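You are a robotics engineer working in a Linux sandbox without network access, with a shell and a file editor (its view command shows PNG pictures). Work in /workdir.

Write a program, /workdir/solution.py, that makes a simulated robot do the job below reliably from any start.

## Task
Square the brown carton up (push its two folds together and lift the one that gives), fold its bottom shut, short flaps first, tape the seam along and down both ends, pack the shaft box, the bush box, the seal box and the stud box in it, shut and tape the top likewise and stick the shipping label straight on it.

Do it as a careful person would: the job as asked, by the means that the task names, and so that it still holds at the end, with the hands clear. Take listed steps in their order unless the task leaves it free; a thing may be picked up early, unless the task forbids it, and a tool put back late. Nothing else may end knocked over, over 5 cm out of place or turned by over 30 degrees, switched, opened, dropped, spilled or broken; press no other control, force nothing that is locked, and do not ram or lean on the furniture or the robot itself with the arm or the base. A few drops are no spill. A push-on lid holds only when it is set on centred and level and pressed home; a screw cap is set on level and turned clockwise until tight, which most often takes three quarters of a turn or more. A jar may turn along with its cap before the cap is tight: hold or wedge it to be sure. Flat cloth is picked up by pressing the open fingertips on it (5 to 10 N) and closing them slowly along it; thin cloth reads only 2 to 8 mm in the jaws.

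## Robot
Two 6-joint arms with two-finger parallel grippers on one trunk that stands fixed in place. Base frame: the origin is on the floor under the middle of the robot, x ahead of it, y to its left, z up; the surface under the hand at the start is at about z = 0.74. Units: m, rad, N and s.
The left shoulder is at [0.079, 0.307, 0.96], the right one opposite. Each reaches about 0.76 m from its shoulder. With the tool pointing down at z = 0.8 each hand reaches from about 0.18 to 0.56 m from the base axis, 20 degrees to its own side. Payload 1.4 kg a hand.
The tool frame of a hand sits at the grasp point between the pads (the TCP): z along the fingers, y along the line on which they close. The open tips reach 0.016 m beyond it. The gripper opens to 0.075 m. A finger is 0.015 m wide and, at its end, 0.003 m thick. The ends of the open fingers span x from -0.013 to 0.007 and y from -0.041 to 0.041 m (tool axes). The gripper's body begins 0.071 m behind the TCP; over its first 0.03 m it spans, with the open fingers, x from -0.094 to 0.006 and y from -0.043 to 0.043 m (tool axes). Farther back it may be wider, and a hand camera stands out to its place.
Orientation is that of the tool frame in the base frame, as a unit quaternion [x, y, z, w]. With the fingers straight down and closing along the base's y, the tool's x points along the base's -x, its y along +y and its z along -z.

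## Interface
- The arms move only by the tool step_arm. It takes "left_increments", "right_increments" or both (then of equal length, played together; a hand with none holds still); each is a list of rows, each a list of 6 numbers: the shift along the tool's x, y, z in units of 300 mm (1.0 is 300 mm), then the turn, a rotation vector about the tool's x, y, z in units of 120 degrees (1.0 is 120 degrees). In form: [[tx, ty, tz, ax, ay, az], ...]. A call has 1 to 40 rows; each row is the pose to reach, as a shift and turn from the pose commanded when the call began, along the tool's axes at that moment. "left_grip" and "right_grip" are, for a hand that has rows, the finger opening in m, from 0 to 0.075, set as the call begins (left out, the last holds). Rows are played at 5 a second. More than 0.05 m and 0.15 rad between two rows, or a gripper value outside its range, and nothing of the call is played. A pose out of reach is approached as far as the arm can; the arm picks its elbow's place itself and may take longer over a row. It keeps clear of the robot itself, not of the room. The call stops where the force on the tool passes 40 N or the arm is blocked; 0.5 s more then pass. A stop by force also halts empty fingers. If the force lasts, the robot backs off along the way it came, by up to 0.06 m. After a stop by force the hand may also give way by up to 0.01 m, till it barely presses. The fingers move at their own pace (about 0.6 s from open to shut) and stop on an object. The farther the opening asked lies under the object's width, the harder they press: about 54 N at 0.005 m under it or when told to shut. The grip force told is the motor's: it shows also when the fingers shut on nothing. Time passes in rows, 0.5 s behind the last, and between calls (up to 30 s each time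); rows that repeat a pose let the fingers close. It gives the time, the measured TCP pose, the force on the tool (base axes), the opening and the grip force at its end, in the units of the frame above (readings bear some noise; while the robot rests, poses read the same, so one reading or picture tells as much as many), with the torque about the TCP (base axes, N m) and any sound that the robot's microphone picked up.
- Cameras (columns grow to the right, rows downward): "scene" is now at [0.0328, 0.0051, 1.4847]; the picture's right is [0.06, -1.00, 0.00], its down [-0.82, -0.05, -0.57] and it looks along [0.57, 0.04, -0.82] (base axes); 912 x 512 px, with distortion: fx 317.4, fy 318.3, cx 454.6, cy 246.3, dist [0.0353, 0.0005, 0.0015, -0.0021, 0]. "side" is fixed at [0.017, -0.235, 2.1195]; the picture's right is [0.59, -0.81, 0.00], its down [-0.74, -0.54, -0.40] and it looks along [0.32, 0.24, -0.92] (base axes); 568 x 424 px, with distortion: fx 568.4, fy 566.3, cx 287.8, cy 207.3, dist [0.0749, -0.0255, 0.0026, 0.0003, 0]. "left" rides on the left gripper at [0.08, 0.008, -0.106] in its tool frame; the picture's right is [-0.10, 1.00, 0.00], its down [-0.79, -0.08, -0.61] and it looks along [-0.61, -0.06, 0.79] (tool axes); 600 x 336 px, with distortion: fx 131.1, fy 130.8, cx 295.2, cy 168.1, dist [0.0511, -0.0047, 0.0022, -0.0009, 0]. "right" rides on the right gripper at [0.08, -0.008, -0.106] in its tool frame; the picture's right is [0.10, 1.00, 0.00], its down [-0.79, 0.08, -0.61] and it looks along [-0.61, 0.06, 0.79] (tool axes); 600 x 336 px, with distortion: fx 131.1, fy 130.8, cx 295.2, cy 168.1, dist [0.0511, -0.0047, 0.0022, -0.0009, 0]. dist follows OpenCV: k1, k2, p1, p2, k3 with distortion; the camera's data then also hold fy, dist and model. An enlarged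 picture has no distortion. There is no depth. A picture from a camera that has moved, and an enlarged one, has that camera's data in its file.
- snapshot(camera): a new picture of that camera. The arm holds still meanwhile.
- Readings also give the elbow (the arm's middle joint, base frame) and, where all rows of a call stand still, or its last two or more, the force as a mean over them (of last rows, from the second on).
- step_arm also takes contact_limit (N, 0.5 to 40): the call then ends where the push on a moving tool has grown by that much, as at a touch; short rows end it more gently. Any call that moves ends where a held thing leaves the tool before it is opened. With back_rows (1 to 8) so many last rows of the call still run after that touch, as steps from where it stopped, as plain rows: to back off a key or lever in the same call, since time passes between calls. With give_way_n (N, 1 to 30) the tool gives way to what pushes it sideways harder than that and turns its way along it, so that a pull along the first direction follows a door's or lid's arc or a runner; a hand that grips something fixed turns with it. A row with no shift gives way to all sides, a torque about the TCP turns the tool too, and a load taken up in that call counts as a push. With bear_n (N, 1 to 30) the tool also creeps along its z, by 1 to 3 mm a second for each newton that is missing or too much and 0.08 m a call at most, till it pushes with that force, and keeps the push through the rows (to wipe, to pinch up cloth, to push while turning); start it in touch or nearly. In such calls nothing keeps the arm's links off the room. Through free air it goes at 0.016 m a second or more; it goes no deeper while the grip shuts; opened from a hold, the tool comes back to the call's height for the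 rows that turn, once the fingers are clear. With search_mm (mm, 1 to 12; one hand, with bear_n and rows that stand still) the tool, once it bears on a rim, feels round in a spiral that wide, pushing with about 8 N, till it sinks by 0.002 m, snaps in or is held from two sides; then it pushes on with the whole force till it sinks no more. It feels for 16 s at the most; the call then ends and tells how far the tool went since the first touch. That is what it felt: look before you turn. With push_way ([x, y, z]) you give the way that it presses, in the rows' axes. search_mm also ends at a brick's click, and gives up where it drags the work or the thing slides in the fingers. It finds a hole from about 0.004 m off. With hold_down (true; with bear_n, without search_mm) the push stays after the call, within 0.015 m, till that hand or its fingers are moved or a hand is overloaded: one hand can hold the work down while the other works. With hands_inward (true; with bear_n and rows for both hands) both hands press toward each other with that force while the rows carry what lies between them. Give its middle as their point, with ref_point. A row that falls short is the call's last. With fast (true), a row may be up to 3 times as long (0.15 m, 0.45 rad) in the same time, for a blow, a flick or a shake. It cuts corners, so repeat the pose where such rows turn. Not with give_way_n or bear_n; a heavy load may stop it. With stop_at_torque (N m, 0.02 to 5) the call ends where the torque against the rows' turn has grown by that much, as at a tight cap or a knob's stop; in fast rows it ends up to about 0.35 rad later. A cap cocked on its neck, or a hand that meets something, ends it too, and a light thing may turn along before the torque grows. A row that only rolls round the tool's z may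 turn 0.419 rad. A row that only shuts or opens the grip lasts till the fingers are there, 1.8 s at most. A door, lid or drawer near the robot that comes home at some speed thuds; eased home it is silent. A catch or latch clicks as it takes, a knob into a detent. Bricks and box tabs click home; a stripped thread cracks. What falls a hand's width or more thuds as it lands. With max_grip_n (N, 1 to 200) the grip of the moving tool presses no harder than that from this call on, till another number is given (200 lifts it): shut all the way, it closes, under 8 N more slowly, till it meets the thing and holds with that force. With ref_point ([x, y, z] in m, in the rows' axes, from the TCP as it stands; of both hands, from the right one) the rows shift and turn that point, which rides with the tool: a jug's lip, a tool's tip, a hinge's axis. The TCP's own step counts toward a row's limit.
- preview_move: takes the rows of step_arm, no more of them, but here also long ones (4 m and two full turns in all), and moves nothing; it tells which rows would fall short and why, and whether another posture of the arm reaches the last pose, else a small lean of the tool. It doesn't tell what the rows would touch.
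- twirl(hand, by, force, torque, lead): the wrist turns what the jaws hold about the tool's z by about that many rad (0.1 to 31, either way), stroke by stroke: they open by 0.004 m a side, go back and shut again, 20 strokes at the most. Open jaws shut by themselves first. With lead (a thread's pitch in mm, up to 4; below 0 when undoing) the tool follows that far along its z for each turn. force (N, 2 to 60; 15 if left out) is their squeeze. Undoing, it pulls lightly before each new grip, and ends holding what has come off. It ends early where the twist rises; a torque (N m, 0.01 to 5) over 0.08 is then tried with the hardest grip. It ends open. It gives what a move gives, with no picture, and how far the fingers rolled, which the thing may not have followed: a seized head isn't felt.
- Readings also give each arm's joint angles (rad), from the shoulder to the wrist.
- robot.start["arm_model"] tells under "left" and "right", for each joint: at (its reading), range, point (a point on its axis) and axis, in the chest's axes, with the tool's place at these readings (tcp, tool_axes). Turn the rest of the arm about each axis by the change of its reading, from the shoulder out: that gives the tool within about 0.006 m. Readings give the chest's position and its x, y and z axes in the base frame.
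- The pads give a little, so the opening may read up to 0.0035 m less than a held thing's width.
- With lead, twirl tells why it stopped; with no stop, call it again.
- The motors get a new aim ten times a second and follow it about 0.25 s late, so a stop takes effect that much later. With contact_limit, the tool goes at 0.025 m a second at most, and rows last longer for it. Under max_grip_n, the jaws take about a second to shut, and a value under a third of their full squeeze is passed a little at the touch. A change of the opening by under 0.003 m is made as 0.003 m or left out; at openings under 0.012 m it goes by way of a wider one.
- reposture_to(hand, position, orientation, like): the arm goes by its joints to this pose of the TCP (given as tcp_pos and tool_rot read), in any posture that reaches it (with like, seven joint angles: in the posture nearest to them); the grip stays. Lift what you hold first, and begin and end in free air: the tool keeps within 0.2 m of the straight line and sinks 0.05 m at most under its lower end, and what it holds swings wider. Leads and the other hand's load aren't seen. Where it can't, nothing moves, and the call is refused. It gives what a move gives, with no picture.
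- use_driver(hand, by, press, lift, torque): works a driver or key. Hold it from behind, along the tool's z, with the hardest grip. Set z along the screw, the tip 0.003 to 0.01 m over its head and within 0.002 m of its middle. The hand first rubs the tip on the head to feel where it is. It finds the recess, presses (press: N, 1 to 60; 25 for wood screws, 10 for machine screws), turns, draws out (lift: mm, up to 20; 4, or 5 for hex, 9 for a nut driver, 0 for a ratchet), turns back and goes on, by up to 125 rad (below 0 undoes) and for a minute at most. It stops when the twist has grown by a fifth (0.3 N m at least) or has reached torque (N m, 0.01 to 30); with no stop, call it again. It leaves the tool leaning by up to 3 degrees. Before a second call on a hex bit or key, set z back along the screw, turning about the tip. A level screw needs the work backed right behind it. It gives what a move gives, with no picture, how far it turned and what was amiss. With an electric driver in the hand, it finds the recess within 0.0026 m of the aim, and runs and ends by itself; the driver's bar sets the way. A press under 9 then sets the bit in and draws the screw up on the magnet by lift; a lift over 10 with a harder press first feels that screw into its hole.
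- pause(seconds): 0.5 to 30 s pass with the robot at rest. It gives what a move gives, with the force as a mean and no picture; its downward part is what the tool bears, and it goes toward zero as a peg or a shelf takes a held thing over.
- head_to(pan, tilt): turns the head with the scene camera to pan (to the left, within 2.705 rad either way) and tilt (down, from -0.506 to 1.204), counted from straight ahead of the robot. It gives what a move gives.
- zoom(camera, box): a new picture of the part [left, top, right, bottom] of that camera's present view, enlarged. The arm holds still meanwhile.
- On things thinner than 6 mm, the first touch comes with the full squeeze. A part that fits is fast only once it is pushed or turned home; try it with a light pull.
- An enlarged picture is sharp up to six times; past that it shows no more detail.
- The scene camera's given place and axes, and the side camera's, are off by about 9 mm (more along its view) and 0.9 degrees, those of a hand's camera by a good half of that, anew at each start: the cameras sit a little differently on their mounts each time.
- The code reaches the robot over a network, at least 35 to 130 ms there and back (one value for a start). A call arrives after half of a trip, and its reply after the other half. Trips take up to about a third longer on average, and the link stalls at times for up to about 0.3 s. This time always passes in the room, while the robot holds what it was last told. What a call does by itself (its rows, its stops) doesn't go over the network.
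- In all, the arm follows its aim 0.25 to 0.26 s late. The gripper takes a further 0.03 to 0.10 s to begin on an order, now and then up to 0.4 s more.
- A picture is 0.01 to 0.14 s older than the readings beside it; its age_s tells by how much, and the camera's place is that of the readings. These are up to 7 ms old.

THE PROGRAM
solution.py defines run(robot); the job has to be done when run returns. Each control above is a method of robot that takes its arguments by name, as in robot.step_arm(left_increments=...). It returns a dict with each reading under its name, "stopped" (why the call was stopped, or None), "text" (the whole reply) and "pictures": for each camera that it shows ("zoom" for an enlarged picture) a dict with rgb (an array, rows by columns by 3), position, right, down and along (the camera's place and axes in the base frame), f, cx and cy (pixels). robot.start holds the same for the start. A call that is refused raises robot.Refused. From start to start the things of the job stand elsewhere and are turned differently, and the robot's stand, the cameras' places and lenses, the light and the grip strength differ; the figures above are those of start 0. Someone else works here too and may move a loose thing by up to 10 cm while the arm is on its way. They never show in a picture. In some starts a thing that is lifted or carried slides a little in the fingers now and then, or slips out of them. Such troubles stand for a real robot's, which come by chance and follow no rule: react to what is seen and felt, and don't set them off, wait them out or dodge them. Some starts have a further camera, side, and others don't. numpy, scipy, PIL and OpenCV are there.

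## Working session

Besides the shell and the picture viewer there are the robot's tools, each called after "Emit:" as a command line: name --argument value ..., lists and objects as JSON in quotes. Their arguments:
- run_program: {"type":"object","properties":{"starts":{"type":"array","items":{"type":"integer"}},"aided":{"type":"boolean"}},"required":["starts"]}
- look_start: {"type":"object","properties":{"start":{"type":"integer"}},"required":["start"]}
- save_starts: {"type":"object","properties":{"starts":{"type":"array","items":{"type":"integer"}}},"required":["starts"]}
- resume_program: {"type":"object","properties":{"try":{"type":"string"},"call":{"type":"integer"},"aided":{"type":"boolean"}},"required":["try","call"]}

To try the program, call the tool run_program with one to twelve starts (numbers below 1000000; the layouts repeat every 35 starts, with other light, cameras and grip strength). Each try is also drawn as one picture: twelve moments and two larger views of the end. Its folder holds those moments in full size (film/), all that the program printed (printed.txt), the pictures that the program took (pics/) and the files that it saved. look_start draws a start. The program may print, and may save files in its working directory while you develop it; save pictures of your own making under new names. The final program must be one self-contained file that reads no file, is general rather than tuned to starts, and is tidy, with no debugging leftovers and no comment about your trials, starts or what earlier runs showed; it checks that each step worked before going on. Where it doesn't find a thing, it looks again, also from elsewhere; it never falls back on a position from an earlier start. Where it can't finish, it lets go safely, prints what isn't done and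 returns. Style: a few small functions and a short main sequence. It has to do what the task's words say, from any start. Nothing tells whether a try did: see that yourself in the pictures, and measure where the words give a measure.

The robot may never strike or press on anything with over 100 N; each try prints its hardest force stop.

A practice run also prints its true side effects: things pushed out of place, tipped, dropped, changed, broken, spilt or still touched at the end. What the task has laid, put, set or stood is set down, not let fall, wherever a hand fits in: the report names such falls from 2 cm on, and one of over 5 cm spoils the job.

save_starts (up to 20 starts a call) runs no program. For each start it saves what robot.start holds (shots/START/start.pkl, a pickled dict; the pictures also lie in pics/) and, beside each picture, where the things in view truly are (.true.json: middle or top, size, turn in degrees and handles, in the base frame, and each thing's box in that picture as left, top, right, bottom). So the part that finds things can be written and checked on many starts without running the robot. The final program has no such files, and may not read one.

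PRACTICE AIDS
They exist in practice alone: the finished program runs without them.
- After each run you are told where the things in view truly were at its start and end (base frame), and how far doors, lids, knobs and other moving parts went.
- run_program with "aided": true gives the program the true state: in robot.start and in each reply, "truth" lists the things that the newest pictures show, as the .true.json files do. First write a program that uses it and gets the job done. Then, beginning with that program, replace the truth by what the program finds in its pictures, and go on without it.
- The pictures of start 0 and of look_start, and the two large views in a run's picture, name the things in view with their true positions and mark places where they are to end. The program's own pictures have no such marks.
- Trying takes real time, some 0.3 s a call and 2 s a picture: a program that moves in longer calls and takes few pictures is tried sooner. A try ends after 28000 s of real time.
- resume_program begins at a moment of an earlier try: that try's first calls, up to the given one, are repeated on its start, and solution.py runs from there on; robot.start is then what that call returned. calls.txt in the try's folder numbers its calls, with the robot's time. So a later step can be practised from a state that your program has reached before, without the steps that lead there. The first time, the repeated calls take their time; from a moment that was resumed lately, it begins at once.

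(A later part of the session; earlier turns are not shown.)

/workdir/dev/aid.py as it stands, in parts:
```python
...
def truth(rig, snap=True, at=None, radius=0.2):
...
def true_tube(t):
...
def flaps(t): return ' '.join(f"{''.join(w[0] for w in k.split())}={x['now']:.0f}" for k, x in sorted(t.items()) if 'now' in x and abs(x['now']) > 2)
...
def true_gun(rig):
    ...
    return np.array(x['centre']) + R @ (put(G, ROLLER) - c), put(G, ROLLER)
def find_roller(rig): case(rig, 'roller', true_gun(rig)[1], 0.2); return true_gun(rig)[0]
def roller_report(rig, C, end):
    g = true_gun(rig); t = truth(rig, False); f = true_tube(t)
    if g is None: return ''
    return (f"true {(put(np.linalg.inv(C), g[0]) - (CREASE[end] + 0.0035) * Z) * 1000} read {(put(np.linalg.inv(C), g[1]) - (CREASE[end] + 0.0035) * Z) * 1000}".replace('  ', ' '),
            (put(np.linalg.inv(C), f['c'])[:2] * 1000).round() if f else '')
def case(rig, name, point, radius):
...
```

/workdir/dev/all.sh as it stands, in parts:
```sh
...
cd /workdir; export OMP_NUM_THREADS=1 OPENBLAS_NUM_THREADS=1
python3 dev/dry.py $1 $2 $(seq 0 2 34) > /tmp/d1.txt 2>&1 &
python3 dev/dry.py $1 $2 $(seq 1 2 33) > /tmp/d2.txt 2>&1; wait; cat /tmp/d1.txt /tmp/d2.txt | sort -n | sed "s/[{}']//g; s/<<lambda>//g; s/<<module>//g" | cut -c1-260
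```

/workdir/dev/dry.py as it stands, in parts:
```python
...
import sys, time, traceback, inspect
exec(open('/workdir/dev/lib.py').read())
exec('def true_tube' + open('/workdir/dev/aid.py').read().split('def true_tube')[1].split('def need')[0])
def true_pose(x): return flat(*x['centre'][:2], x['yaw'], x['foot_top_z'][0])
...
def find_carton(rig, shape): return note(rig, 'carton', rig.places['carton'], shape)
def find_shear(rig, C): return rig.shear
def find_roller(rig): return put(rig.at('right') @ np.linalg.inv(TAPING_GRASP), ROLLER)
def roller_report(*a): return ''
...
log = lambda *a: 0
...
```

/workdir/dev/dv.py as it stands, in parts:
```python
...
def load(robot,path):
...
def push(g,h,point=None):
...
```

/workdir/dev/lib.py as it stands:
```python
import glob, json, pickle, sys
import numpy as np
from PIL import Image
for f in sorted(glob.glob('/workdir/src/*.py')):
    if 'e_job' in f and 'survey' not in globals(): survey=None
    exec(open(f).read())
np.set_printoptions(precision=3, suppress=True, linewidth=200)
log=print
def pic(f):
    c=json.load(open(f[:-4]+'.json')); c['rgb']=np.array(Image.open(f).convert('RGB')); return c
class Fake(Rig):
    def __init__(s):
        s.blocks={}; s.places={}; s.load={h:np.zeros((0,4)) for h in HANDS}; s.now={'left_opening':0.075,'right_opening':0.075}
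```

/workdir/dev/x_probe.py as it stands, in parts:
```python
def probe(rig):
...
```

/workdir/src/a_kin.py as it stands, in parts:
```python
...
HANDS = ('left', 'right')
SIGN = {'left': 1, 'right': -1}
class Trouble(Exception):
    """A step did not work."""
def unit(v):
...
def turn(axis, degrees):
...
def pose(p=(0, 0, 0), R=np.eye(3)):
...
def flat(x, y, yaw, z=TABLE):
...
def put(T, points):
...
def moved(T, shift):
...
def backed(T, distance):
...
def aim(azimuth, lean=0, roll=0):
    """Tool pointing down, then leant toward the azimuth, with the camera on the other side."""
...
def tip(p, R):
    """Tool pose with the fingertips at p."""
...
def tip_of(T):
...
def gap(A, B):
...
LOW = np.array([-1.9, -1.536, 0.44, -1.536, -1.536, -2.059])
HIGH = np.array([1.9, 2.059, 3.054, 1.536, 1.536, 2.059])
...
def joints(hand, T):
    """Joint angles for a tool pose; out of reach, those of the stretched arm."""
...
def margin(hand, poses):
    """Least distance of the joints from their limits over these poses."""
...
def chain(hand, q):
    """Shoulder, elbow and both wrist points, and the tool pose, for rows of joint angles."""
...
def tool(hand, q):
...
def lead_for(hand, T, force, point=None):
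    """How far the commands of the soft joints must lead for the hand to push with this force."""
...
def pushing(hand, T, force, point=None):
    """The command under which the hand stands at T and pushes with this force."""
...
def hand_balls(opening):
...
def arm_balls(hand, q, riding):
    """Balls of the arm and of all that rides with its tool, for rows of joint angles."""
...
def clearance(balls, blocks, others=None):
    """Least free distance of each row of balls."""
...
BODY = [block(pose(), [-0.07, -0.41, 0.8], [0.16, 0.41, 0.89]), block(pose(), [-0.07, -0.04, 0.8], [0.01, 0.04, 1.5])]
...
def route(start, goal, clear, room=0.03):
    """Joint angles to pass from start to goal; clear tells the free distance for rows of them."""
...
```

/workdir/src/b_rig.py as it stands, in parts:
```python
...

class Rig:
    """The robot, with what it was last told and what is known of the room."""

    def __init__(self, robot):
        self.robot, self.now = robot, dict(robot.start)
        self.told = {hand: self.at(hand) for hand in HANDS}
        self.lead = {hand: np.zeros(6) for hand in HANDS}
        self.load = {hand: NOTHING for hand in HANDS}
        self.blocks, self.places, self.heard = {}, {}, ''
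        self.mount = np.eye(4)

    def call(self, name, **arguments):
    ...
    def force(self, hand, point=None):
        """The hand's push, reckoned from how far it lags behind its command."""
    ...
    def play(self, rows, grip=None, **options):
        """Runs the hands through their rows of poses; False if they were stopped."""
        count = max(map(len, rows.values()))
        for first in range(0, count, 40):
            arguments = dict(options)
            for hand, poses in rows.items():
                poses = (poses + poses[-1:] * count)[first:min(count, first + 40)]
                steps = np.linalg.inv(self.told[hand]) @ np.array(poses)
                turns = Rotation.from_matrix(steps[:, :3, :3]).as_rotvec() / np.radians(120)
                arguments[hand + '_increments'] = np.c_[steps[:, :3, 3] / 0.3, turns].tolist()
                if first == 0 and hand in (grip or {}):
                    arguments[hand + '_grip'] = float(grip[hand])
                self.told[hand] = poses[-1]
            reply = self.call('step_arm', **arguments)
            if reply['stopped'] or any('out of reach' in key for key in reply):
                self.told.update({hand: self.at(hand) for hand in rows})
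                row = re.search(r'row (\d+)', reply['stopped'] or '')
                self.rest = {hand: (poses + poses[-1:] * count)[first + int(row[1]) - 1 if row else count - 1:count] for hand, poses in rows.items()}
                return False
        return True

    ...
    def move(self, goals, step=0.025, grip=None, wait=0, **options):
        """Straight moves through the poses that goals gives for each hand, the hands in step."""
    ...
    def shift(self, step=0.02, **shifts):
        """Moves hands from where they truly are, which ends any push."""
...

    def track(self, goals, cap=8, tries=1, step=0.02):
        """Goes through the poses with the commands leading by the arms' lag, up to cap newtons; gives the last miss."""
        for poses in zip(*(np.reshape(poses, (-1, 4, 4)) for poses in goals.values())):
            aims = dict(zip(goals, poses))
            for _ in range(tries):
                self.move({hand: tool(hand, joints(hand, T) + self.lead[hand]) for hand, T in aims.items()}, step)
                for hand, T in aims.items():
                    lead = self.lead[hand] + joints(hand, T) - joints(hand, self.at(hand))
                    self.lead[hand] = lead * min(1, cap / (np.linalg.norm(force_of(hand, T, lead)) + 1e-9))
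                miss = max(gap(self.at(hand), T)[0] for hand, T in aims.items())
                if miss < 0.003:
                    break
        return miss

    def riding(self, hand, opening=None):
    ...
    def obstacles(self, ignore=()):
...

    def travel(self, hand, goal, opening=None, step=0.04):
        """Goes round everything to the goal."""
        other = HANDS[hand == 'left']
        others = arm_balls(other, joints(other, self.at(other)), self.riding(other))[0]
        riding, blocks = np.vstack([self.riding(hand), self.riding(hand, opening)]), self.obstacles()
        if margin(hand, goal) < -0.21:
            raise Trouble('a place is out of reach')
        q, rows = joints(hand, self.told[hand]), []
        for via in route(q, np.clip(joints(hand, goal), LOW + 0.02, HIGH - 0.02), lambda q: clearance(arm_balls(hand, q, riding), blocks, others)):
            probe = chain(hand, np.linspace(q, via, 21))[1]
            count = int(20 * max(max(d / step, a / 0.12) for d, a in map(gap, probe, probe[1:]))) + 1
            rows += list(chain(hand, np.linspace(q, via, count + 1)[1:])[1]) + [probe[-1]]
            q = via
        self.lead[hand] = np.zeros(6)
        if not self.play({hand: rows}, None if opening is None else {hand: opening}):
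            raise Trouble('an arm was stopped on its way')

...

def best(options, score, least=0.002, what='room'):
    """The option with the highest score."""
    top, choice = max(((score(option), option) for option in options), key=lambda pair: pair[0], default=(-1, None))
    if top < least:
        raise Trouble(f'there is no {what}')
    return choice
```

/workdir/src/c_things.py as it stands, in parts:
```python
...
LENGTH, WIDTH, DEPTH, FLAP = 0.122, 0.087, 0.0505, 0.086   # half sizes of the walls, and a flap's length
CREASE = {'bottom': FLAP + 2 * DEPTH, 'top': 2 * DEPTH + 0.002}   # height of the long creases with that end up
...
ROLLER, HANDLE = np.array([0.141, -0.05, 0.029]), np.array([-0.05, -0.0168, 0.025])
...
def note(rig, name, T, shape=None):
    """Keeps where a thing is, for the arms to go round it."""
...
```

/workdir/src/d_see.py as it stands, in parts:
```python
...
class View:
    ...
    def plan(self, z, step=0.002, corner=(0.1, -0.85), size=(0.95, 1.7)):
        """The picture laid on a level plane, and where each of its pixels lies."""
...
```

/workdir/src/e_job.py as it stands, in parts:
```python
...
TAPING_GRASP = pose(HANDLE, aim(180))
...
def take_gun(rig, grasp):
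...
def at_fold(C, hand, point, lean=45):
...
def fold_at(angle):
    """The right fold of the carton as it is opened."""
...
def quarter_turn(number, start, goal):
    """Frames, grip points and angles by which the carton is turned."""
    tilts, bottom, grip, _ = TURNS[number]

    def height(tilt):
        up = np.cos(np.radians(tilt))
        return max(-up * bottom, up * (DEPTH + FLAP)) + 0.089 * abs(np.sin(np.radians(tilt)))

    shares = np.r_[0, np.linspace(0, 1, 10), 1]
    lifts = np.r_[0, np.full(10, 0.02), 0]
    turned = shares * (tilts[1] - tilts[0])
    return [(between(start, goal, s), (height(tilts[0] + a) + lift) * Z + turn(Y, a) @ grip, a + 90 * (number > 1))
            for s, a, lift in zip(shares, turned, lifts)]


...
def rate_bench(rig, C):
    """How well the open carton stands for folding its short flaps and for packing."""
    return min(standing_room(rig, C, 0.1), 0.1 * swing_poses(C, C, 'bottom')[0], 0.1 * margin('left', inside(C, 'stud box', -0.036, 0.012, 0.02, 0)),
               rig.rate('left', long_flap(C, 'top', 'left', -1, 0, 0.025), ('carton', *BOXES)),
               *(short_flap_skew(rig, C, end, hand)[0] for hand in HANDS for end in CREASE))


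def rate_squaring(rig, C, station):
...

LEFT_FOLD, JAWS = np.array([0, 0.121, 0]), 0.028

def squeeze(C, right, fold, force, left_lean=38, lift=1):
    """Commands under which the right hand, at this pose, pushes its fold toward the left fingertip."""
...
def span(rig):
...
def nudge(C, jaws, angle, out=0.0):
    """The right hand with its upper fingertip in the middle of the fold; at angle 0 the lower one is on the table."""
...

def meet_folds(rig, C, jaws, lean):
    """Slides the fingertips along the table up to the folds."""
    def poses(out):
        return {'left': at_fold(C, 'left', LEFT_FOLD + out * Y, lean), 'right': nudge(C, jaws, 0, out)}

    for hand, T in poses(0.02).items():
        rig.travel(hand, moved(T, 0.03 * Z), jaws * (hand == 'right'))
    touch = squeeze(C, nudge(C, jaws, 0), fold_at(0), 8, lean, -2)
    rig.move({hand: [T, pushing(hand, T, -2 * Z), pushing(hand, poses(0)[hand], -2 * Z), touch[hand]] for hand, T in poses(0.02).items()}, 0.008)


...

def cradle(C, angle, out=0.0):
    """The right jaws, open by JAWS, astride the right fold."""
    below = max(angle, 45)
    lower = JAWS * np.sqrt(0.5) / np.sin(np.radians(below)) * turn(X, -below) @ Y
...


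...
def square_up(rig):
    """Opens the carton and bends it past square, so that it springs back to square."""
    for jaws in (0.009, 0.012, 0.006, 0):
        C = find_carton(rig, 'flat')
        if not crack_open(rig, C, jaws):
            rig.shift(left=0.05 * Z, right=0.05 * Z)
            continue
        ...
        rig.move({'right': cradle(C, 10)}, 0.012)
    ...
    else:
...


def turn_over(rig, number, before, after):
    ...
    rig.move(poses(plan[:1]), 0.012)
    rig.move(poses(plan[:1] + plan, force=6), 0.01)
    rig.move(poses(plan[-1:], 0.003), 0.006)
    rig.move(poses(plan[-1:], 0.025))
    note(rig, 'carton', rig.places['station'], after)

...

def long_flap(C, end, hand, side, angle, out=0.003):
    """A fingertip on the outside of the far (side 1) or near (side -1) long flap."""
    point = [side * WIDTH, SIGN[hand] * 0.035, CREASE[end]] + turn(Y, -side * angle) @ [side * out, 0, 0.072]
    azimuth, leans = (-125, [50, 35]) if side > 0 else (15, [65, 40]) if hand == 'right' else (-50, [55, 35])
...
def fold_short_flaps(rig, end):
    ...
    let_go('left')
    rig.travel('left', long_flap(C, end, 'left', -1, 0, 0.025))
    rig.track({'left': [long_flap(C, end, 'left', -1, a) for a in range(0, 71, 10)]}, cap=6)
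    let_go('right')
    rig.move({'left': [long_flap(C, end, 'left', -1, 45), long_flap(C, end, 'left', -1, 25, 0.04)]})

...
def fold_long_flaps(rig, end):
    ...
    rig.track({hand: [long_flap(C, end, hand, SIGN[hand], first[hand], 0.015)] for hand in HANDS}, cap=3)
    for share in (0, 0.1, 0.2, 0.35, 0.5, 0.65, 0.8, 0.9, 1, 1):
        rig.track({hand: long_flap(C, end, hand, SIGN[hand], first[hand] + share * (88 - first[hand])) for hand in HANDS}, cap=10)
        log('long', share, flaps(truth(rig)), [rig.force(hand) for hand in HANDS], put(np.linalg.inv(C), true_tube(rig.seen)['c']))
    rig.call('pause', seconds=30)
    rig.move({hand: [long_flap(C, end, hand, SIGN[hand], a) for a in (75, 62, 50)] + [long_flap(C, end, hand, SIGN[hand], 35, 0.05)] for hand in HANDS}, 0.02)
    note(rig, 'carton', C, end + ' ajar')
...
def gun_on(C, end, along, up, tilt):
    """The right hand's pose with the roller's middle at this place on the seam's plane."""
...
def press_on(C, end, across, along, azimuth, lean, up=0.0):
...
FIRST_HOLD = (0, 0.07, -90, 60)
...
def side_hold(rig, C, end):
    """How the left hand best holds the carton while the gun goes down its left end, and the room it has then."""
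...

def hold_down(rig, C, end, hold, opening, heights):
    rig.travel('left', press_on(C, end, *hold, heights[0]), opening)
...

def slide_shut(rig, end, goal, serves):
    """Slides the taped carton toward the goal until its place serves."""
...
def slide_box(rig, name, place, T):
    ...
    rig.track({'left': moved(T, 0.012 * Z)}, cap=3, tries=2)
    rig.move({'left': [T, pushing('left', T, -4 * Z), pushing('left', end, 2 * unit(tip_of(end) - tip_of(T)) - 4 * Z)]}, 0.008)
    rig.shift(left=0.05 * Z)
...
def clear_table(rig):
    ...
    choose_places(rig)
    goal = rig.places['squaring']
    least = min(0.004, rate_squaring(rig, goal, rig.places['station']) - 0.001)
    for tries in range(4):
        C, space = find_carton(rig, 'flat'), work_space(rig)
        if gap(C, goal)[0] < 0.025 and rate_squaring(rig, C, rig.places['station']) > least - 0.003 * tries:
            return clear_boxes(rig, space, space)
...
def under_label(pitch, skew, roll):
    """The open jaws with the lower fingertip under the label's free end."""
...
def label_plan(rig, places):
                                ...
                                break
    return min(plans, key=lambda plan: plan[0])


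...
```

```bash
cd /workdir && cat dev/x_probe.py; python3 - <<'E'
exec(open('dev/lib.py').read())
P=pickle.load(open('runs/070_start32/probe.pk','rb'))
print(len(P))
import collections
print(collections.Counter(re.sub(r'[\d.]+','#',p[2])[:150] for p in P).most_common(6))
rows=[]
for T,c,t in P:
    q=joints('right',T); pts,_=chain('right',q); b=arm_balls('right',q,hand_balls(0.04))[0]
    cl=np.array([clearance(x[None,None],BODY)[0] for x in b])
    k=cl.argmin()
    rows.append((round(1000*c),int("body" in t),k,np.round(1000*cl[:4].min()),np.round(1000*cl[4:10].min()),np.round(1000*cl[10:13].min()),np.round(1000*cl[13:].min()),pts[0,2].round(3),pts[0,3].round(3)))
for r in sorted(rows,key=lambda r:r[0]):
    if r[1] and r[0]>-5: print(*r)
print()
for r in sorted(rows,key=lambda r:r[0])[:60]:
    if not r[1] and r[0]<-8: print(*r)
E
```

```text
def probe(rig):
    rng = np.random.default_rng(0); out = []; S = rig.told['right']
    while len(out) < 150:
        T = tip([rng.uniform(0.2, 0.36), rng.uniform(-0.5, -0.1), rng.uniform(0.76, 0.86)], aim(rng.uniform(-70, 70), rng.uniform(10, 75), rng.choice([90, -90, 0])))
        if margin('right', T) < 0.1: continue
        b = arm_balls('right', joints('right', T), hand_balls(0.04)); c = clearance(b, BODY)[0]
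        if not -0.02 < c < 0.04: continue
        steps = np.linalg.inv(S) @ np.array([moved(T, [0.1, -0.05, 0.12]), moved(T, [0.05, 0, 0.04]), T])
        r = rig.robot.preview_move(right_increments=np.c_[steps[:, :3, 3] / 0.3, Rotation.from_matrix(steps[:, :3, :3]).as_rotvec() / np.radians(120)].tolist())
        out.append((T, c, r['text']))
    pickle.dump(out, open('probe.pk', 'wb'))
def choose(rig):
    if layout(rig) == 32: return (STEPS[0], ('probe', probe))
150
[('every row is in reach', 123), ("right hand would fall short: row # (row #: the arm would meet the robot's body; short by # m and # rad; no clear posture reaches the last pose from he", 24), ("right hand would fall short: row # (row #: the arm would meet the robot's body; short by # m and # rad; another posture of the arm reaches the last po", 1), ('right hand would fall short: row # (row #: joint # at its end (# is at the shoulder); short by # m and # rad; another posture of the arm reaches the l', 1), ("right hand would fall short: row #, # (row #: the arm would meet the robot's body; short by # m and # rad; no clear posture reaches the last pose from", 1)]
-4 1 27 130.0 89.0 9.0 -4.0 [ 0.178 -0.224  0.996] [ 0.193 -0.215  0.924]
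-4 1 27 130.0 119.0 46.0 -4.0 [ 0.167 -0.427  1.03 ] [ 0.185 -0.447  0.961]
-1 1 27 110.0 53.0 46.0 -1.0 [ 0.188 -0.482  0.924] [ 0.2   -0.499  0.853]
5 1 13 130.0 134.0 61.0 5.0 [ 0.148 -0.454  1.044] [ 0.155 -0.466  0.972]
6 1 15 129.0 123.0 39.0 6.0 [ 0.174 -0.203  1.034] [ 0.186 -0.193  0.962]
7 1 27 115.0 162.0 89.0 7.0 [ 0.156 -0.242  1.081] [ 0.183 -0.225  1.015]
11 1 15 131.0 113.0 46.0 11.0 [ 0.131 -0.457  1.019] [ 0.138 -0.471  0.947]
12 1 21 130.0 121.0 43.0 12.0 [ 0.193 -0.129  1.031] [ 0.203 -0.116  0.959]
26 1 13 124.0 150.0 71.0 26.0 [ 0.176 -0.375  1.066] [ 0.191 -0.385  0.995]
37 1 16 131.0 128.0 59.0 37.0 [ 0.175 -0.454  1.037] [ 0.185 -0.467  0.965]

-19 0 27 115.0 145.0 90.0 -19.0 [ 0.156 -0.335  1.063] [ 0.204 -0.352  1.01 ]
-19 0 27 125.0 148.0 77.0 -19.0 [ 0.147 -0.406  1.063] [ 0.172 -0.438  1.001]
-17 0 27 114.0 154.0 80.0 -17.0 [ 0.14  -0.37   1.073] [ 0.166 -0.393  1.008]
-17 0 27 130.0 95.0 43.0 -17.0 [ 0.213 -0.269  0.996] [ 0.233 -0.265  0.925]
-16 0 27 130.0 155.0 74.0 -16.0 [ 0.218 -0.124  1.064] [ 0.209 -0.134  0.991]
-16 0 27 125.0 145.0 69.0 -16.0 [ 0.16  -0.202  1.06 ] [ 0.184 -0.179  0.994]
-15 0 11 110.0 18.0 -15.0 27.0 [ 0.16  -0.395  0.923] [ 0.201 -0.434  0.876]
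-13 0 27 129.0 104.0 42.0 -13.0 [ 0.225 -0.395  1.001] [ 0.231 -0.398  0.927]
-13 0 27 131.0 137.0 55.0 -13.0 [ 0.186 -0.156  1.048] [ 0.196 -0.146  0.976]
-11 0 27 124.0 154.0 84.0 -11.0 [ 0.169 -0.388  1.07 ] [ 0.198 -0.411  1.006]
-11 0 27 130.0 134.0 58.0 -11.0 [ 0.206 -0.194  1.043] [ 0.213 -0.189  0.97 ]
-11 0 27 97.0 155.0 87.0 -11.0 [ 0.131 -0.292  1.078] [ 0.168 -0.288  1.014]
-10 0 27 130.0 143.0 72.0 -10.0 [ 0.211 -0.144  1.052] [ 0.223 -0.131  0.98 ]
-9 0 27 127.0 146.0 81.0 -9.0 [ 0.198 -0.355  1.06 ] [ 0.223 -0.365  0.991]
```

```bash
cd /workdir && python3 - <<'E'
exec(open('dev/lib.py').read())
P=pickle.load(open('runs/070_start32/probe.pk','rb'))
y=np.array(["body" in t for T,c,t in P]); Ts=np.array([p[0] for p in P])
res=[]
for x in np.arange(-0.09,0.09,0.01):
  for z in np.arange(-0.17,0.0,0.01):
    for yy in (0,0.02,0.04):
      d=np.min([clearance(np.array([[np.r_[put(T,[x,s*yy,z]),0]] for T in Ts]),BODY) for s in (1,-1)],0)
      r=d[y].max(); res.append(((d[~y]<=r).sum(),round(x,3),yy,round(z,3),round(r,3)))
for r in sorted(res)[:8]: print(r)
E
```

```text
(np.int64(68), np.float64(-0.01), 0, np.float64(-0.15), np.float64(0.095))
(np.int64(74), np.float64(-0.01), 0, np.float64(-0.16), np.float64(0.104))
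(np.int64(75), np.float64(-0.02), 0, np.float64(-0.15), np.float64(0.104))
(np.int64(75), np.float64(-0.0), 0, np.float64(-0.15), np.float64(0.096))
(np.int64(76), np.float64(-0.02), 0, np.float64(-0.16), np.float64(0.109))
(np.int64(76), np.float64(-0.0), 0, np.float64(-0.16), np.float64(0.1))
(np.int64(78), np.float64(-0.03), 0, np.float64(-0.16), np.float64(0.115))
(np.int64(78), np.float64(-0.0), 0, np.float64(-0.14), np.float64(0.091))
```

```bash
cd /workdir && python3 - <<'E'
exec(open('dev/lib.py').read())
st=pickle.loads(pickle.load(open('runs/071_start3/steps.pk','rb'))[7])
rig=Fake(); rig.__dict__.update(st)
C=flat(0.484,-0.015,72.3); note(rig,'carton',C,'bottom shut')
print(side_hold(rig,C,'bottom'))
h=side_hold(rig,C,'bottom')[1]
T=moved(press_on(C,'bottom',*h),0.05*Z); print(joints('left',T), joints('left',pose([0.2, 0.62, 1.0], aim(55))))
print(joints('left',press_on(C,'bottom',*FIRST_HOLD)),joints('left',pushing('left',press_on(C,'bottom',*FIRST_HOLD),-14*Z)))
print(joints('right',gun_on(C,'bottom',-0.17,-0.06,-3)), gun_on(C,'bottom',-0.17,-0.06,-3)[:3,3])
for C in (flat(0.47,-0.03,55),flat(0.42,-0.03,45),flat(0.51,-0.03,55)):
  for end in CREASE:
    for at in ((-0.165,0.04,-3),(-0.137,-0.06,-3),(-0.115,0.02,-3),(0,0.012,-25),(0.12,0.012,-48),(0.137,-0.065,-48),(0.137,-0.06,-15)):
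        q=joints('right',gun_on(C,end,*at)); print(end,at,q,round(min((q-LOW).min(),(HIGH-q).min()),2))
  break
print(LOW,HIGH)
E
grep -i "joint" runs/071_start3/printed.txt | head -3; tail -3 runs/071_start3/calls.txt
```

```text
(np.float64(0.04772417661065663), (0.066, 0.04, np.float64(-157.3), 70))
[-0.211  0.353  1.722  0.386 -1.115  0.838] [1.136 0.493 1.128 1.521 0.    0.176]
[-0.837  0.141  2.169 -0.149  0.451 -0.284] [-0.837  0.217  2.239  0.101  0.398 -0.284]
[ 0.129  0.952  0.883 -0.265  1.133 -0.052] [ 0.669 -0.07   1.063]
bottom (-0.165, 0.04, -3) [ 0.065  0.491  1.265 -0.184  0.895 -0.052] 0.64
bottom (-0.137, -0.06, -3) [ 0.104  0.466  1.705 -0.6    0.856 -0.052] 0.68
bottom (-0.115, 0.02, -3) [ 0.137  0.336  1.563 -0.329  0.823 -0.052] 0.71
bottom (0, 0.012, -25) [ 0.597 -0.098  2.122 -0.453  0.363 -0.436] 0.93
bottom (0.12, 0.012, -48) [ 1.262 -0.068  2.283 -0.643 -0.302 -0.838] 0.64
bottom (0.137, -0.065, -48) [ 1.313  0.14   2.432 -1.002 -0.353 -0.838] 0.53
bottom (0.137, -0.06, -15) [ 0.908 -0.087  2.38  -0.722  0.052 -0.262] 0.67
top (-0.165, 0.04, -3) [ 0.065  0.526  1.547 -0.502  0.895 -0.052] 0.64
top (-0.137, -0.06, -3) [ 0.104  0.62   1.838 -0.887  0.856 -0.052] 0.65
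top (-0.115, 0.02, -3) [ 0.137  0.414  1.799 -0.643  0.823 -0.052] 0.71
top (0, 0.012, -25) [ 0.597  0.037  2.355 -0.821  0.363 -0.436] 0.7
top (0.12, 0.012, -48) [ 1.262  0.145  2.466 -1.04  -0.302 -0.838] 0.5
top (0.137, -0.065, -48) [ 1.313  0.472  2.505 -1.406 -0.353 -0.838] 0.13
top (0.137, -0.06, -15) [ 0.908  0.169  2.546 -1.144  0.052 -0.262] 0.39
[-1.9   -1.536  0.44  -1.536 -1.536 -2.059] [1.9   2.059 3.054 1.536 1.536 2.059]
227 519.5 s step_arm
228 524.1 s step_arm
229 524.1 s snapshot
```

```bash
cd /workdir && python3 - <<'E'
s=open('src/b_rig.py').read()
s=s.replace("""        self.mount = np.eye(4)
""","""        self.mount, self.adrift = np.eye(4), set(HANDS)
""")
s=s.replace("""                self.told.update({hand: self.at(hand) for hand in rows})
""","""                self.told.update({hand: self.at(hand) for hand in rows})
                self.adrift = set(HANDS)
""")
a=s.index("    def travel(");b=s.index("def best(")
s=s[:a]+'''    def anchor(self, hand):
        """Tells the hand where it is, since its command is not known exactly after a stop."""
        T = self.at(hand)
        try:
            self.call('reposture_to', hand=hand, position=T[:3, 3].tolist(), orientation=Rotation.from_matrix(T[:3, :3]).as_quat().tolist(),
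                      like=list(self.now[hand + '_joint angles']))
        except self.robot.Refused as refusal:
            log('refused', refusal)
            return
        self.told[hand] = T
        self.adrift.discard(hand)

    def allows(self, hand, T):
        """Whether the robot itself lets the hand come to this pose from ahead and above."""
        steps = np.linalg.inv(self.told[hand]) @ np.array([moved(T, [0.1, 0, 0.1]), moved(T, [0.04, 0, 0.04]), T])
        return "robot's body" not in self.robot.preview_move(**{hand + '_increments': increments(steps)})['text']

    def travel(self, hand, goal, opening=None, step=0.04):
        """Goes round everything to the goal."""
        if margin(hand, goal) < -0.21:
            raise Trouble('a place is out of reach')
        other = HANDS[hand == 'left']
        others = arm_balls(other, joints(other, self.at(other)), self.riding(other))[0]
        riding, self.lead[hand] = np.vstack([self.riding(hand), self.riding(hand, opening)]), np.zeros(6)
        for extra in (0, 0.02, 0.04):
            if hand in self.adrift:
                self.anchor(hand)
            blocks = self.obstacles() + [(T, half + extra) for T, half in BODY]
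            q, rows = joints(hand, self.told[hand]), []
            for via in route(q, np.clip(joints(hand, goal), LOW + 0.03, HIGH - 0.03), lambda q: clearance(arm_balls(hand, q, riding), blocks, others)):
                probe = chain(hand, np.linspace(q, via, 21))[1]
                count = int(20 * max(max(d / step, a / 0.13) for d, a in map(gap, probe, probe[1:]))) + 1
                rows += list(chain(hand, np.linspace(q, via, count + 1)[1:])[1]) + [probe[-1]]
                q = via
            if self.play({hand: rows}, None if opening is None else {hand: opening}) or gap(self.at(hand), goal)[0] < 0.015:
                return
        raise Trouble('an arm was stopped on its way')

    def retire(self, *hands):
        """Takes the hands out of the camera's way."""
        for hand in hands or HANDS:
            T = pose([0.2, 0.63 * SIGN[hand], 1.0], aim(55 * SIGN[hand], 8))
            if gap(self.at(hand), T)[0] > 0.03:
                self.travel(hand, T)


'''+s[b:]
s=s.replace("""                steps = np.linalg.inv(self.told[hand]) @ np.array(poses)
                turns = Rotation.from_matrix(steps[:, :3, :3]).as_rotvec() / np.radians(120)
                arguments[hand + '_increments'] = np.c_[steps[:, :3, 3] / 0.3, turns].tolist()
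""","""                arguments[hand + '_increments'] = increments(np.linalg.inv(self.told[hand]) @ np.array(poses))
""")
s=s.replace("""class Rig:""","""def increments(steps):
    return np.c_[steps[:, :3, 3] / 0.3, Rotation.from_matrix(steps[:, :3, :3]).as_rotvec() / np.radians(120)].tolist()


class Rig:""")
open('src/b_rig.py','w').write(s)

s=open('src/e_job.py').read()
a=s.index("def meet_folds(");b=s.index("def cradle(")
s=s[:a]+'''def meet_folds(rig, C, jaws):
    """Stands the left fingertip on the table as a stop and pushes the carton up to it; C is where it then lies."""
    poses = {'left': at_fold(C, 'left', LEFT_FOLD, 38), 'right': nudge(C, jaws, 0, 0.03)}
    for hand, T in poses.items():
        rig.travel(hand, moved(T, 0.035 * Z), jaws * (hand == 'right'))
    rig.track({hand: moved(T, 0.012 * Z) for hand, T in poses.items()}, cap=3)
    rig.move({hand: [T, pushing(hand, T, -2 * Z)] for hand, T in poses.items()}, 0.008)
    hover = (rig.at('right')[2, 3] - poses['right'][2, 3] + 0.002) * Z
    rig.track({'right': [moved(nudge(C, jaws, 0, out), hover) for out in (0.03, 0.015)]}, cap=2, step=0.008)
    log('hover', hover[2], rig.at('right')[2, 3] - poses['right'][2, 3] - hover[2], tip_of(rig.at('left'))[2])
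    return rig.move(squeeze(C, moved(nudge(C, jaws, 0), hover), fold_at(0), 10, lift=0), 0.006)


def crack_open(rig, C, jaws):
    """Pushes the folds together and lifts the right one a little, so that it stays ajar; False if the carton stayed flat."""
    if not meet_folds(rig, C, jaws):
        return False
    before = span(rig)
    for stages in (((2, 24), (2, 24), (5, 24), (5, 24), (9, 22)), ((16, 16), (22, 12), (27, 10))):
        steps = [squeeze(C, nudge(C, jaws, angle), fold_at(angle), force) for angle, force in stages]
        rig.move({hand: [step[hand] for step in steps] for hand in HANDS}, 0.008)
        log('crack', find_shear(rig, C), round(1000 * (span(rig) - before), 1))
    gave = span(rig) < before - 0.005
    rig.move(squeeze(C, nudge(C, jaws, 14), fold_at(14), 6), 0.01)
    rig.move({'left': [at_fold(C, 'left', LEFT_FOLD, 38)] * 2, 'right': [nudge(C, jaws, 4, 0.002), nudge(C, jaws, 6, 0.035)]}, 0.01)
    log('cracked', gave, find_shear(rig, C))
    return gave


'''+s[b:]
s=s.replace('''    for jaws in (0.009, 0.012, 0.006, 0):
        C = find_carton(rig, 'flat')
''','''    for jaws in (0.007, 0.01, 0.004, 0.007):
        C = find_carton(rig, 'flat') @ pose(0.014 * Y * (jaws == 0.007))
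''')
s=s.replace("lifts = np.r_[0, np.full(10, 0.02), 0]","lifts = np.r_[0, np.full(10, 0.03), 0]")
s=s.replace("""    rig.move(poses(plan[:1] + plan, force=6), 0.01)
    rig.move(poses(plan[-1:], 0.003), 0.006)
    rig.move(poses(plan[-1:], 0.025))
""","""    for stages in (plan[:1] + plan[:2], plan[2:7], plan[7:-1], plan[-1:]):
        rig.move(poses(stages, force=6), 0.011)
        log(' turning', turn_report(rig, stages[-1]))
    rig.move(poses(plan[-1:], 0.003), 0.006)
    rig.move(poses(plan[-1:], 0.035))
""")
s=s.replace('''def long_flap(C, end, hand, side, angle, out=0.003):''','''def long_flap(C, end, hand, side, angle, out=0.003, along=0.008):''')
s=s.replace("point = [side * WIDTH, SIGN[hand] * 0.035, CREASE[end]] + turn(Y, -side * angle) @ [side * out, 0, 0.072]","point = [side * WIDTH, SIGN[hand] * along, CREASE[end]] + turn(Y, -side * angle) @ [side * out, 0, 0.067]")
s=s.replace("long_flap(C, 'top', 'left', -1, 0, 0.025)","long_flap(C, 'top', 'left', -1, 0, 0.025, 0.03)")
s=s.replace("rig.travel('left', long_flap(C, end, 'left', -1, 0, 0.025))","rig.travel('left', long_flap(C, end, 'left', -1, 0, 0.025, 0.03))")
s=s.replace("[long_flap(C, end, 'left', -1, a) for a in range(0, 71, 10)]","[long_flap(C, end, 'left', -1, a, along=0.03) for a in range(0, 71, 10)]")
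s=s.replace("[long_flap(C, end, 'left', -1, 45), long_flap(C, end, 'left', -1, 25, 0.04)]","[long_flap(C, end, 'left', -1, 45, along=0.03), long_flap(C, end, 'left', -1, 25, 0.04, 0.03)]")
s=s.replace("""        log('long', share, flaps(truth(rig)), [rig.force(hand) for hand in HANDS], put(np.linalg.inv(C), true_tube(rig.seen)['c']))
    rig.call('pause', seconds=30)
""","""    log('long', share, flaps(truth(rig)), [rig.force(hand) for hand in HANDS], put(np.linalg.inv(C), true_tube(rig.seen)['c']))
    rig.call('pause', seconds=8)
""")
s=s.replace("for share in (0, 0.1, 0.2, 0.35, 0.5, 0.65, 0.8, 0.9, 1, 1):","for share in (0, 0.12, 0.27, 0.43, 0.6, 0.75, 0.9, 1, 1):")
a=s.index("def hold_down(");b=s.index("def slide_shut(")
s=s[:a]+'''def hold_down(rig, C, end, hold, stages):
    """Presses on the top with both left fingers, through stages of height and opening."""
    rig.travel('left', press_on(C, end, *hold, stages[0][0]), stages[0][1])
    for up, opening in stages[1:]:
        rig.track({'left': press_on(C, end, *hold, up)}, cap=12, grip={'left': opening})
    rig.move({'left': pushing('left', press_on(C, end, *hold, 0.005), -15 * Z)}, 0.01)
    log('hold', tip_of(rig.at('left'))[2] - C[2, 3] - CREASE[end] - 0.0035, rig.force('left'), flaps(truth(rig)))


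class Stroke:
    """The roller's run over the carton; what it touches and what the camera sees tell how far off the readings are."""

    def __init__(self, rig, C, end):
        self.rig, self.C, self.end, self.error, self.sag = rig, C, end, np.zeros(3), np.zeros(6)

    def reading(self):
        gun = self.rig.at('right') @ np.linalg.inv(TAPING_GRASP)
        return put(np.linalg.inv(self.C) @ gun, ROLLER) - (CREASE[self.end] + 0.0035) * Z

    def goal(self, at):
        return moved(gun_on(self.C, self.end, *at), -self.C[:3, :3] @ self.error)

    def roll(self, path, push=(0, 0), step=0.01):
        """Runs the roller through the path's places (along, up, tilt), pushing along and up with these forces."""
        rows = []
        for T in map(self.goal, path):
            gun = T @ np.linalg.inv(TAPING_GRASP)
            lead = lead_for('right', T, self.C[:3, :3] @ np.r_[0, push], put(gun, ROLLER)) + lead_for('right', T, 4.5 * Z, put(gun, [0.03, 0, 0.029]))
            rows.append(tool('right', joints('right', T) + lead + self.sag))
        self.rig.move({'right': rows}, step)
        log('roll', path[-1], push, roller_report(self.rig, self.C, self.end), self.error * 1000, self.rig.heard[-12:])

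    def settle(self, at):
        """Goes to a place in free air and learns how far the arm sags there."""
        self.roll([at], step=0.02)
        self.sag += 0.8 * (joints('right', self.goal(at)) - joints('right', self.rig.at('right')))

    def touch(self, at, push):
        """Bears on the carton and learns where its face is."""
        self.roll([at], push)
        k = 1 if push[0] else 2
        self.error[k] = np.clip(at[k - 1] - self.reading()[k], -0.025, 0.025)
        self.roll([at], push)

    def sight(self):
        self.error[0] = find_roller(self.rig, self.C, self.end, self.reading() + self.error)[0] - self.reading()[0]


def tape(rig, end):
    """Lays one strip up the right end, along the seam and down the left end, and cuts it."""
    take_gun(rig, TAPING_GRASP)
    C = find_carton(rig, end + ' ajar')
    hold_down(rig, C, end, FIRST_HOLD, ((0.085, 0.075), (0.048, 0.075), (0.036, 0.062), (0.025, 0.053), (0.014, 0.048), (0.005, 0.045)))
    C = find_carton(rig, end + ' shut')
    rig.travel('right', gun_on(C, end, -0.17, 0.045, -3), step=0.035)
    stroke, rig.heard = Stroke(rig, C, end), ''
    stroke.settle((-0.17, 0.035, -3))
    stroke.sight()
    stroke.settle((-0.165, -0.06, -3))
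    stroke.touch((-0.1365, -0.06, -3), (6, 0))
    stroke.roll([(-0.1365, 0.025, -3)], (6, 0), 0.008)
    stroke.roll([(-0.116, 0.025, -3)])
    stroke.touch((-0.116, 0.0125, -3), (0, -7))
    stroke.sight()
    stroke.roll([(-0.02, 0.0125, -15)], (0, -7))
    rig.shift(left=0.05 * Z)
    stroke.sight()
    hold_down(rig, C, end, side_hold(rig, C, end)[1], ((0.04, 0.03), (0.01, 0.03)))
    stroke.roll([(0.04, 0.0125, -35), (0.09, 0.0125, -48)], (0, -7))
    stroke.touch((0.09, 0.0125, -48), (0, -7))
    stroke.sight()
    stroke.roll([(0.12, 0.0125, -48)], (0, -7))
    stroke.roll([(0.156, 0.0125, -48)], (0, -4))
    stroke.roll([(0.15, -0.008, -48)])
    stroke.touch((0.1365, -0.008, -48), (-6, 0))
    stroke.roll([(0.1365, -0.062, -48)], (-6, 0), 0.008)
    stroke.roll([(0.1365, -0.062, -20)], (-5, 0))
    stroke.roll([(0.165, -0.055, -25), (0.17, 0.04, -35)], step=0.015)
    rig.shift(left=0.05 * Z)
    rig.retire('left')
    log('taped', rig.heard.count('rip'), rig.heard.count('snap'), flaps(truth(rig)), tape_shot(rig, C, end))


'''+s[b:]
s=s.replace("rig.move({'left': [T, pushing('left', T, -4 * Z), pushing('left', end, 2 * unit(tip_of(end) - tip_of(T)) - 4 * Z)]}, 0.008)",
"rig.move({'left': [T, pushing('left', T, -8 * Z), pushing('left', end, 4 * unit(tip_of(end) - tip_of(T)) - 8 * Z)]}, 0.01)")
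s=s.replace("""    return min(plans, key=lambda plan: plan[0])
""","""    plans.sort(key=lambda plan: plan[0])
    return next(plan for plan in plans if len(plan) == 1 or rig.allows('right', backed(rig.places['label'] @ under_label(*plan[1:4]), 0.04)))
""")
open('src/e_job.py','w').write(s)
s=open('src/b_rig.py').read()
s=s.replace("def track(self, goals, cap=8, tries=1, step=0.02):","def track(self, goals, cap=8, tries=1, step=0.02, grip=None):").replace("for hand, T in aims.items()}, step)\n                for hand","for hand, T in aims.items()}, step, grip)\n                for hand")
open('src/b_rig.py','w').write(s)

s=open('dev/aid.py').read()
s=s.replace("def find_roller(rig): case(rig, 'roller', true_gun(rig)[1], 0.2); return true_gun(rig)[0]","""def find_roller(rig, C, end, guess):
    case(rig, 'roller', true_gun(rig)[1], 0.11); return put(np.linalg.inv(C), true_gun(rig)[0]) - (CREASE[end] + 0.0035) * Z
def turn_report(rig, stage):
    f = true_tube(truth(rig)); C, p, a = stage
    return f and (put(np.linalg.inv(C), f['c']), round(f['s']), 'axis', C[:3, :3].T @ f['a'], [put(np.linalg.inv(C), tip_of(rig.at(h))) - p for h in HANDS])
def tape_shot(rig, C, end): case(rig, 'taped', put(C, CREASE[end] * Z), 0.17)""")
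s=s.replace("""    return (f"true {(put(np.linalg.inv(C), g[0]) - (CREASE[end] + 0.0035) * Z) * 1000} read {(put(np.linalg.inv(C), g[1]) - (CREASE[end] + 0.0035) * Z) * 1000}".replace('  ', ' '),
            (put(np.linalg.inv(C), f['c'])[:2] * 1000).round() if f else '')""","""    mm = lambda p: ((put(np.linalg.inv(C), p) - (CREASE[end] + 0.0035) * Z) * 1000).round().astype(int).tolist()
    return f"true {mm(g[0])} read {mm(g[1])} box {mm(f['c'])[:2] if f else ''}\"""")
open('dev/aid.py','w').write(s)
s=open('dev/dry.py').read()
s=s.replace("def find_roller(rig): return put(rig.at('right') @ np.linalg.inv(TAPING_GRASP), ROLLER)","def find_roller(rig, C, end, guess): return guess\ndef turn_report(*a): pass\ndef tape_shot(*a): pass\ndef flaps(*a): pass\ndef truth(*a): pass\nRig.anchor = lambda s, h: s.adrift.discard(h)\nRig.allows = lambda *a: True\ndef span(rig): rig.sp = getattr(rig, 'sp', 1) - 0.01; return rig.sp")
open('dev/dry.py','w').write(s)
E
sed -n 60,110p dev/dry.py
```

```text
    def wrapped(rig, *a, **k):
        if before: before(rig, *a)
        r = f(rig, *a, **k)
        if after: after(rig, *a)
        return r
    globals()[name] = wrapped
def _p(rig, hand, name, grasp, width, *a): rig.robot.width = width; rig.robot.target = name; rig.robot.count[name] = rig.robot.count.get(name, 0) + 1
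wrap_fn('pick', _p, lambda rig, *a: setattr(rig.robot, 'width', 0))
def _d(rig, start, goal, *a):
    rig.robot.count['drag'] = rig.robot.count.get('drag', 0) + 1; rig.places['carton'] = jitter(goal, 0.015, 3)
wrap_fn('drag', None, _d)
wrap_fn('turn_over', None, lambda rig, *a: rig.places.update(carton=jitter(rig.places['carton'], 0.008, 3)))
wrap_fn('crack_open', None, lambda rig, *a: setattr(rig, 'shear', 45))
wrap_fn('lift_fold', None, lambda rig, C, angles: setattr(rig, 'shear', min(90, angles[-1])))
wrap_fn('fold_short_flaps', None, lambda rig, *a: rig.places.update(carton=jitter(rig.places['carton'], 0.015, 3)))
if 'slide_box' in globals():
    def _s(rig, name, place, *a): rig.robot.count['slide'] = rig.robot.count.get('slide', 0) + 1; note(rig, name, jitter(place, 0.01, 8))
    wrap_fn('slide_box', lambda rig, name, *a: setattr(rig.robot, 'target', name), _s)
wrap_fn('swing_poses_', None) if 0 else 0
wrap_fn('swing_to', lambda rig, *a: rig.robot.count.update(swing=rig.robot.count.get('swing', 0) + 1))
wrap_fn('take_label', lambda rig, *a: setattr(rig.robot, 'target', 'feeder'))
def setup(s):
    start = pickle.load(open(f'/workdir/shots/{s}/start.pkl', 'rb')); robot = Robot(start); rig = robot.rig = Rig(robot); robot.target = None; robot.count = {}
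    t = {k.replace('brown carton ', ''): v for k, v in LAY[s].items()}
    fs = glob.glob(f'/workdir/runs/064_start{s}/data.pk')
    if fs: T, d = pickle.load(open(fs[0], 'rb')); t.update({k.replace('brown carton ', ''): v for k, v in T.items()}); find_table(rig, View(d['wide']))
    else:
        near, right, left, foot, a, b = TABLES[s]
        rig.table = block(pose(), [near, right, -2], [near + 0.7, left, 0]); rig.blocks['table'] = [block(pose(), [near - 0.02, right, 0.6], [1.2, left, TABLE])]
        rig.blocks['leaflet'] = [block(pose([foot - 0.005, 0, TABLE], turn(Y, 12)), [0, a - 0.01, 0], [0.12, b + 0.01, 0.29])]
    lb = t['shipping label']; rig.places['label'] = flat(*lb['centre'][:2], lb['yaw'] + 90, 0.815); note(rig, 'feeder', flat(*lb['centre'][:2], lb['yaw'] + 90) @ pose([0.026, 0, 0]))
    f = true_tube(t); C = note(rig, 'carton', flat(*f['c'][:2], np.degrees(np.arctan2(-f['l'][0], f['l'][1]))) @ pose([0, 0.087, 0]), 'flat')
    rig.places['gun home'] = note(rig, 'gun', true_pose(t['red tape gun']) if 'red tape gun' in t else flat(lb['centre'][0] + 0.05, lb['centre'][1] + 0.17, 0))
    for b in BOXES: note(rig, b, true_pose(t[b]))
    rig.retire(); rig.shear = 0
    return rig
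TABLES = pickle.load(open('/workdir/dev/tables.pk', 'rb'))
log = lambda *a: 0
if __name__ == '__main__':
    NOISE = float(sys.argv[1]); last = int(sys.argv[2])
    for s in map(int, sys.argv[3:]) if sys.argv[3:] else range(35):
        RNG = np.random.default_rng(s); t0 = time.process_time(); rig = setup(s); err = ''
        for i, (name, step) in list(enumerate(STEPS))[1:last + 1]:
            rig.robot.target = None
            try: step(rig)
            except Trouble as e: err = f'FAIL {i} {e} @' + '<'.join(f.name for f in traceback.extract_tb(e.__traceback__)[::-1][:4] if f.name != 'wrapped'); break
        R = rig.robot
        print(s, f't {R.t:.0f} cpu {time.process_time() - t0:.0f}', {k[:4]: v for k, v in R.count.items()}, *(show(rig.places[k]) for k in ('squaring', 'station', 'bench', 'bottom taping') if k in rig.places), err,
              '; '.join(f'{k[0]} {v:.3f} {k[1]}' for k, v in R.worst.items()), flush=True)
```

```bash
cd /workdir && python3 - <<'E'
s=open('src/e_job.py').read()
s=s.replace("C = find_carton(rig, 'flat') @ pose(0.014 * Y * (jaws == 0.007))","C = find_carton(rig, 'flat') @ pose(RUN_UP)")
s=s.replace("LEFT_FOLD, JAWS = np.array([0, 0.121, 0]), 0.028","LEFT_FOLD, RUN_UP, JAWS = 0.121 * Y, 0.013 * Y, 0.028")
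s=s.replace("""    goal = rig.places['squaring']
    least = min(0.004, rate_squaring(rig, goal, rig.places['station']) - 0.001)""","""    goal = rig.places['squaring'] @ pose(-RUN_UP)
    least = min(0.004, rate_squaring(rig, rig.places['squaring'], rig.places['station']) - 0.001)""")
s=s.replace("rate_squaring(rig, C, rig.places['station']) > least - 0.003 * tries","rate_squaring(rig, C @ pose(RUN_UP), rig.places['station']) > least - 0.003 * tries")
open('src/e_job.py','w').write(s)
E
(python3 dev/dry.py 1 17 19 3 0 & python3 dev/dry.py 1 17 14 1 25; wait) 2>&1 | cut -c1-420
```

```text
Traceback (most recent call last):
  File "/workdir/dev/dry.py", line 104, in <module>
    try: step(rig)
         ~~~~^^^^^
  File "<string>", line 871, in <lambda>
  File "<string>", line 458, in fold_long_flaps
AttributeError: 'Rig' object has no attribute 'seen'
Traceback (most recent call last):
  File "/workdir/dev/dry.py", line 104, in <module>
    try: step(rig)
         ~~~~^^^^^
  File "<string>", line 871, in <lambda>
  File "<string>", line 458, in fold_long_flaps
AttributeError: 'Rig' object has no attribute 'seen'
```

```bash
cd /workdir && sed -i "s/, put(np.linalg.inv(C), true_tube(rig.seen)\['c'\]))/)/" src/e_job.py; (python3 dev/dry.py 1 17 19 3 0 & python3 dev/dry.py 1 17 14 1 25; wait) 2>&1 | cut -c1-420; python3 build.py aid
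```

```text
14 t 880 cpu 29 {'gun': 6, 'stud': 2, 'drag': 3, 'swin': 2, 'shaf': 1, 'bush': 1, 'seal': 1} (0.44,0.03,5) (0.48,0.03,4) (0.48,0.03,4) (0.42,-0.03,55)  arms -0.007 fold_long_flaps<<module>
19 t 891 cpu 35 {'gun': 6, 'drag': 3, 'seal': 2, 'swin': 2, 'shaf': 1, 'bush': 1, 'stud': 1} (0.40,0.06,11) (0.45,0.00,0) (0.45,0.00,0) (0.42,-0.03,55)  arms -0.007 fold_long_flaps<<module>
1 t 956 cpu 31 {'gun': 6, 'drag': 3, 'stud': 2, 'seal': 2, 'slid': 1, 'bush': 2, 'swin': 2, 'shaf': 1} (0.46,0.03,5) (0.45,0.00,0) (0.45,0.00,0) (0.51,-0.03,65)  arms -0.007 fold_long_flaps<<module>; r joint3 -0.177 roll<settle
3 t 942 cpu 33 {'gun': 6, 'drag': 3, 'stud': 2, 'swin': 2, 'slid': 2, 'shaf': 1, 'bush': 1, 'seal': 1} (0.42,0.15,11) (0.45,0.00,0) (0.45,0.00,0) (0.48,-0.03,55)  arms -0.007 fold_long_flaps<<module>; l stud box -0.007 slide_box<pull_box; arms 0.004 roll<tape
25 t 933 cpu 32 {'gun': 6, 'drag': 3, 'stud': 2, 'bush': 2, 'swin': 2, 'shaf': 1, 'seal': 2} (0.40,0.15,11) (0.45,0.00,0) (0.45,0.00,0) (0.42,-0.03,55)  arms -0.007 fold_long_flaps<<module>
0 t 978 cpu 38 {'gun': 6, 'drag': 5, 'stud': 2, 'seal': 2, 'swin': 4, 'slid': 1, 'shaf': 1, 'bush': 1} (0.38,0.18,17) (0.45,0.12,14) (0.45,0.08,0) (0.45,-0.03,55)  arms -0.007 fold_long_flaps<<module>; l bush box -0.018 slide_box<pull_box; l bush box -0.004 travel<pick; arms 0.004 roll<tape
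```

```bash
cd /workdir && python3 - <<'E'
exec(open('dev/lib.py').read())
def lf(C,end,hand,side,angle,out,al,az,le):
    point=[side*WIDTH,SIGN[hand]*al,CREASE[end]]+turn(Y,-side*angle)@[side*out,0,0.067]
    return C@tip(point,aim(az,np.interp(angle,[0,90],le)))
for al in (0.008,0.015):
 for (la,ll,ra,rl) in ((-125,[50,35],15,[65,40]),(-125,[55,50],15,[65,50]),(-125,[55,55],25,[65,55]),(-115,[55,50],30,[65,50]),(-125,[55,45],40,[65,45])):
  out=[]
  for C in (flat(0.42,-0.03,55),flat(0.51,-0.03,55),flat(0.45,0.03,45)):
    m=9;ml=9;mr=9
    for end in CREASE:
      for a,o in ((0,0.035),(35,0.05),(45,0.003),(75,0.003),(90,0.003)):
        L,R=lf(C,end,'left',1,a,o,al,la,ll),lf(C,end,'right',-1,a,o,al,ra,rl)
        m=min(m,clearance(arm_balls('left',joints('left',L),hand_balls(0)),[],arm_balls('right',joints('right',R),hand_balls(0))[0])[0])
        ml=min(ml,margin('left',L));mr=min(mr,margin('right',R))
    out.append(np.round([m,ml,mr],3))
  print(al,la,ll,ra,rl,*out)
E
```

```text
0.008 -125 [50, 35] 15 [65, 40] [-0.008  0.689  0.526] [-0.008  0.076  0.569] [-0.008  0.315  0.486]
0.008 -125 [55, 50] 15 [65, 50] [0.034 0.811 0.526] [0.034 0.546 0.569] [0.034 0.492 0.486]
0.008 -125 [55, 55] 25 [65, 55] [0.035 0.811 0.465] [0.035 0.569 0.456] [0.035 0.492 0.578]
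0.008 -115 [55, 50] 30 [65, 50] [0.034 0.957 0.427] [0.034 0.743 0.422] [0.034 0.729 0.637]
0.008 -125 [55, 45] 40 [65, 45] [0.029 0.811 0.293] [0.029 0.47  0.134] [0.029 0.472 0.541]
0.015 -125 [50, 35] 15 [65, 40] [-0.004  0.697  0.551] [-0.004  0.203  0.56 ] [-0.004  0.327  0.497]
0.015 -125 [55, 50] 15 [65, 50] [0.041 0.807 0.551] [0.041 0.602 0.56 ] [0.041 0.494 0.497]
0.015 -125 [55, 55] 25 [65, 55] [0.042 0.807 0.458] [0.042 0.623 0.451] [0.042 0.494 0.592]
0.015 -115 [55, 50] 30 [65, 50] [0.041 0.944 0.422] [0.041 0.789 0.419] [0.041 0.724 0.654]
0.015 -125 [55, 45] 40 [65, 45] [0.037 0.807 0.259] [0.037 0.532 0.095] [0.037 0.476 0.528]
```

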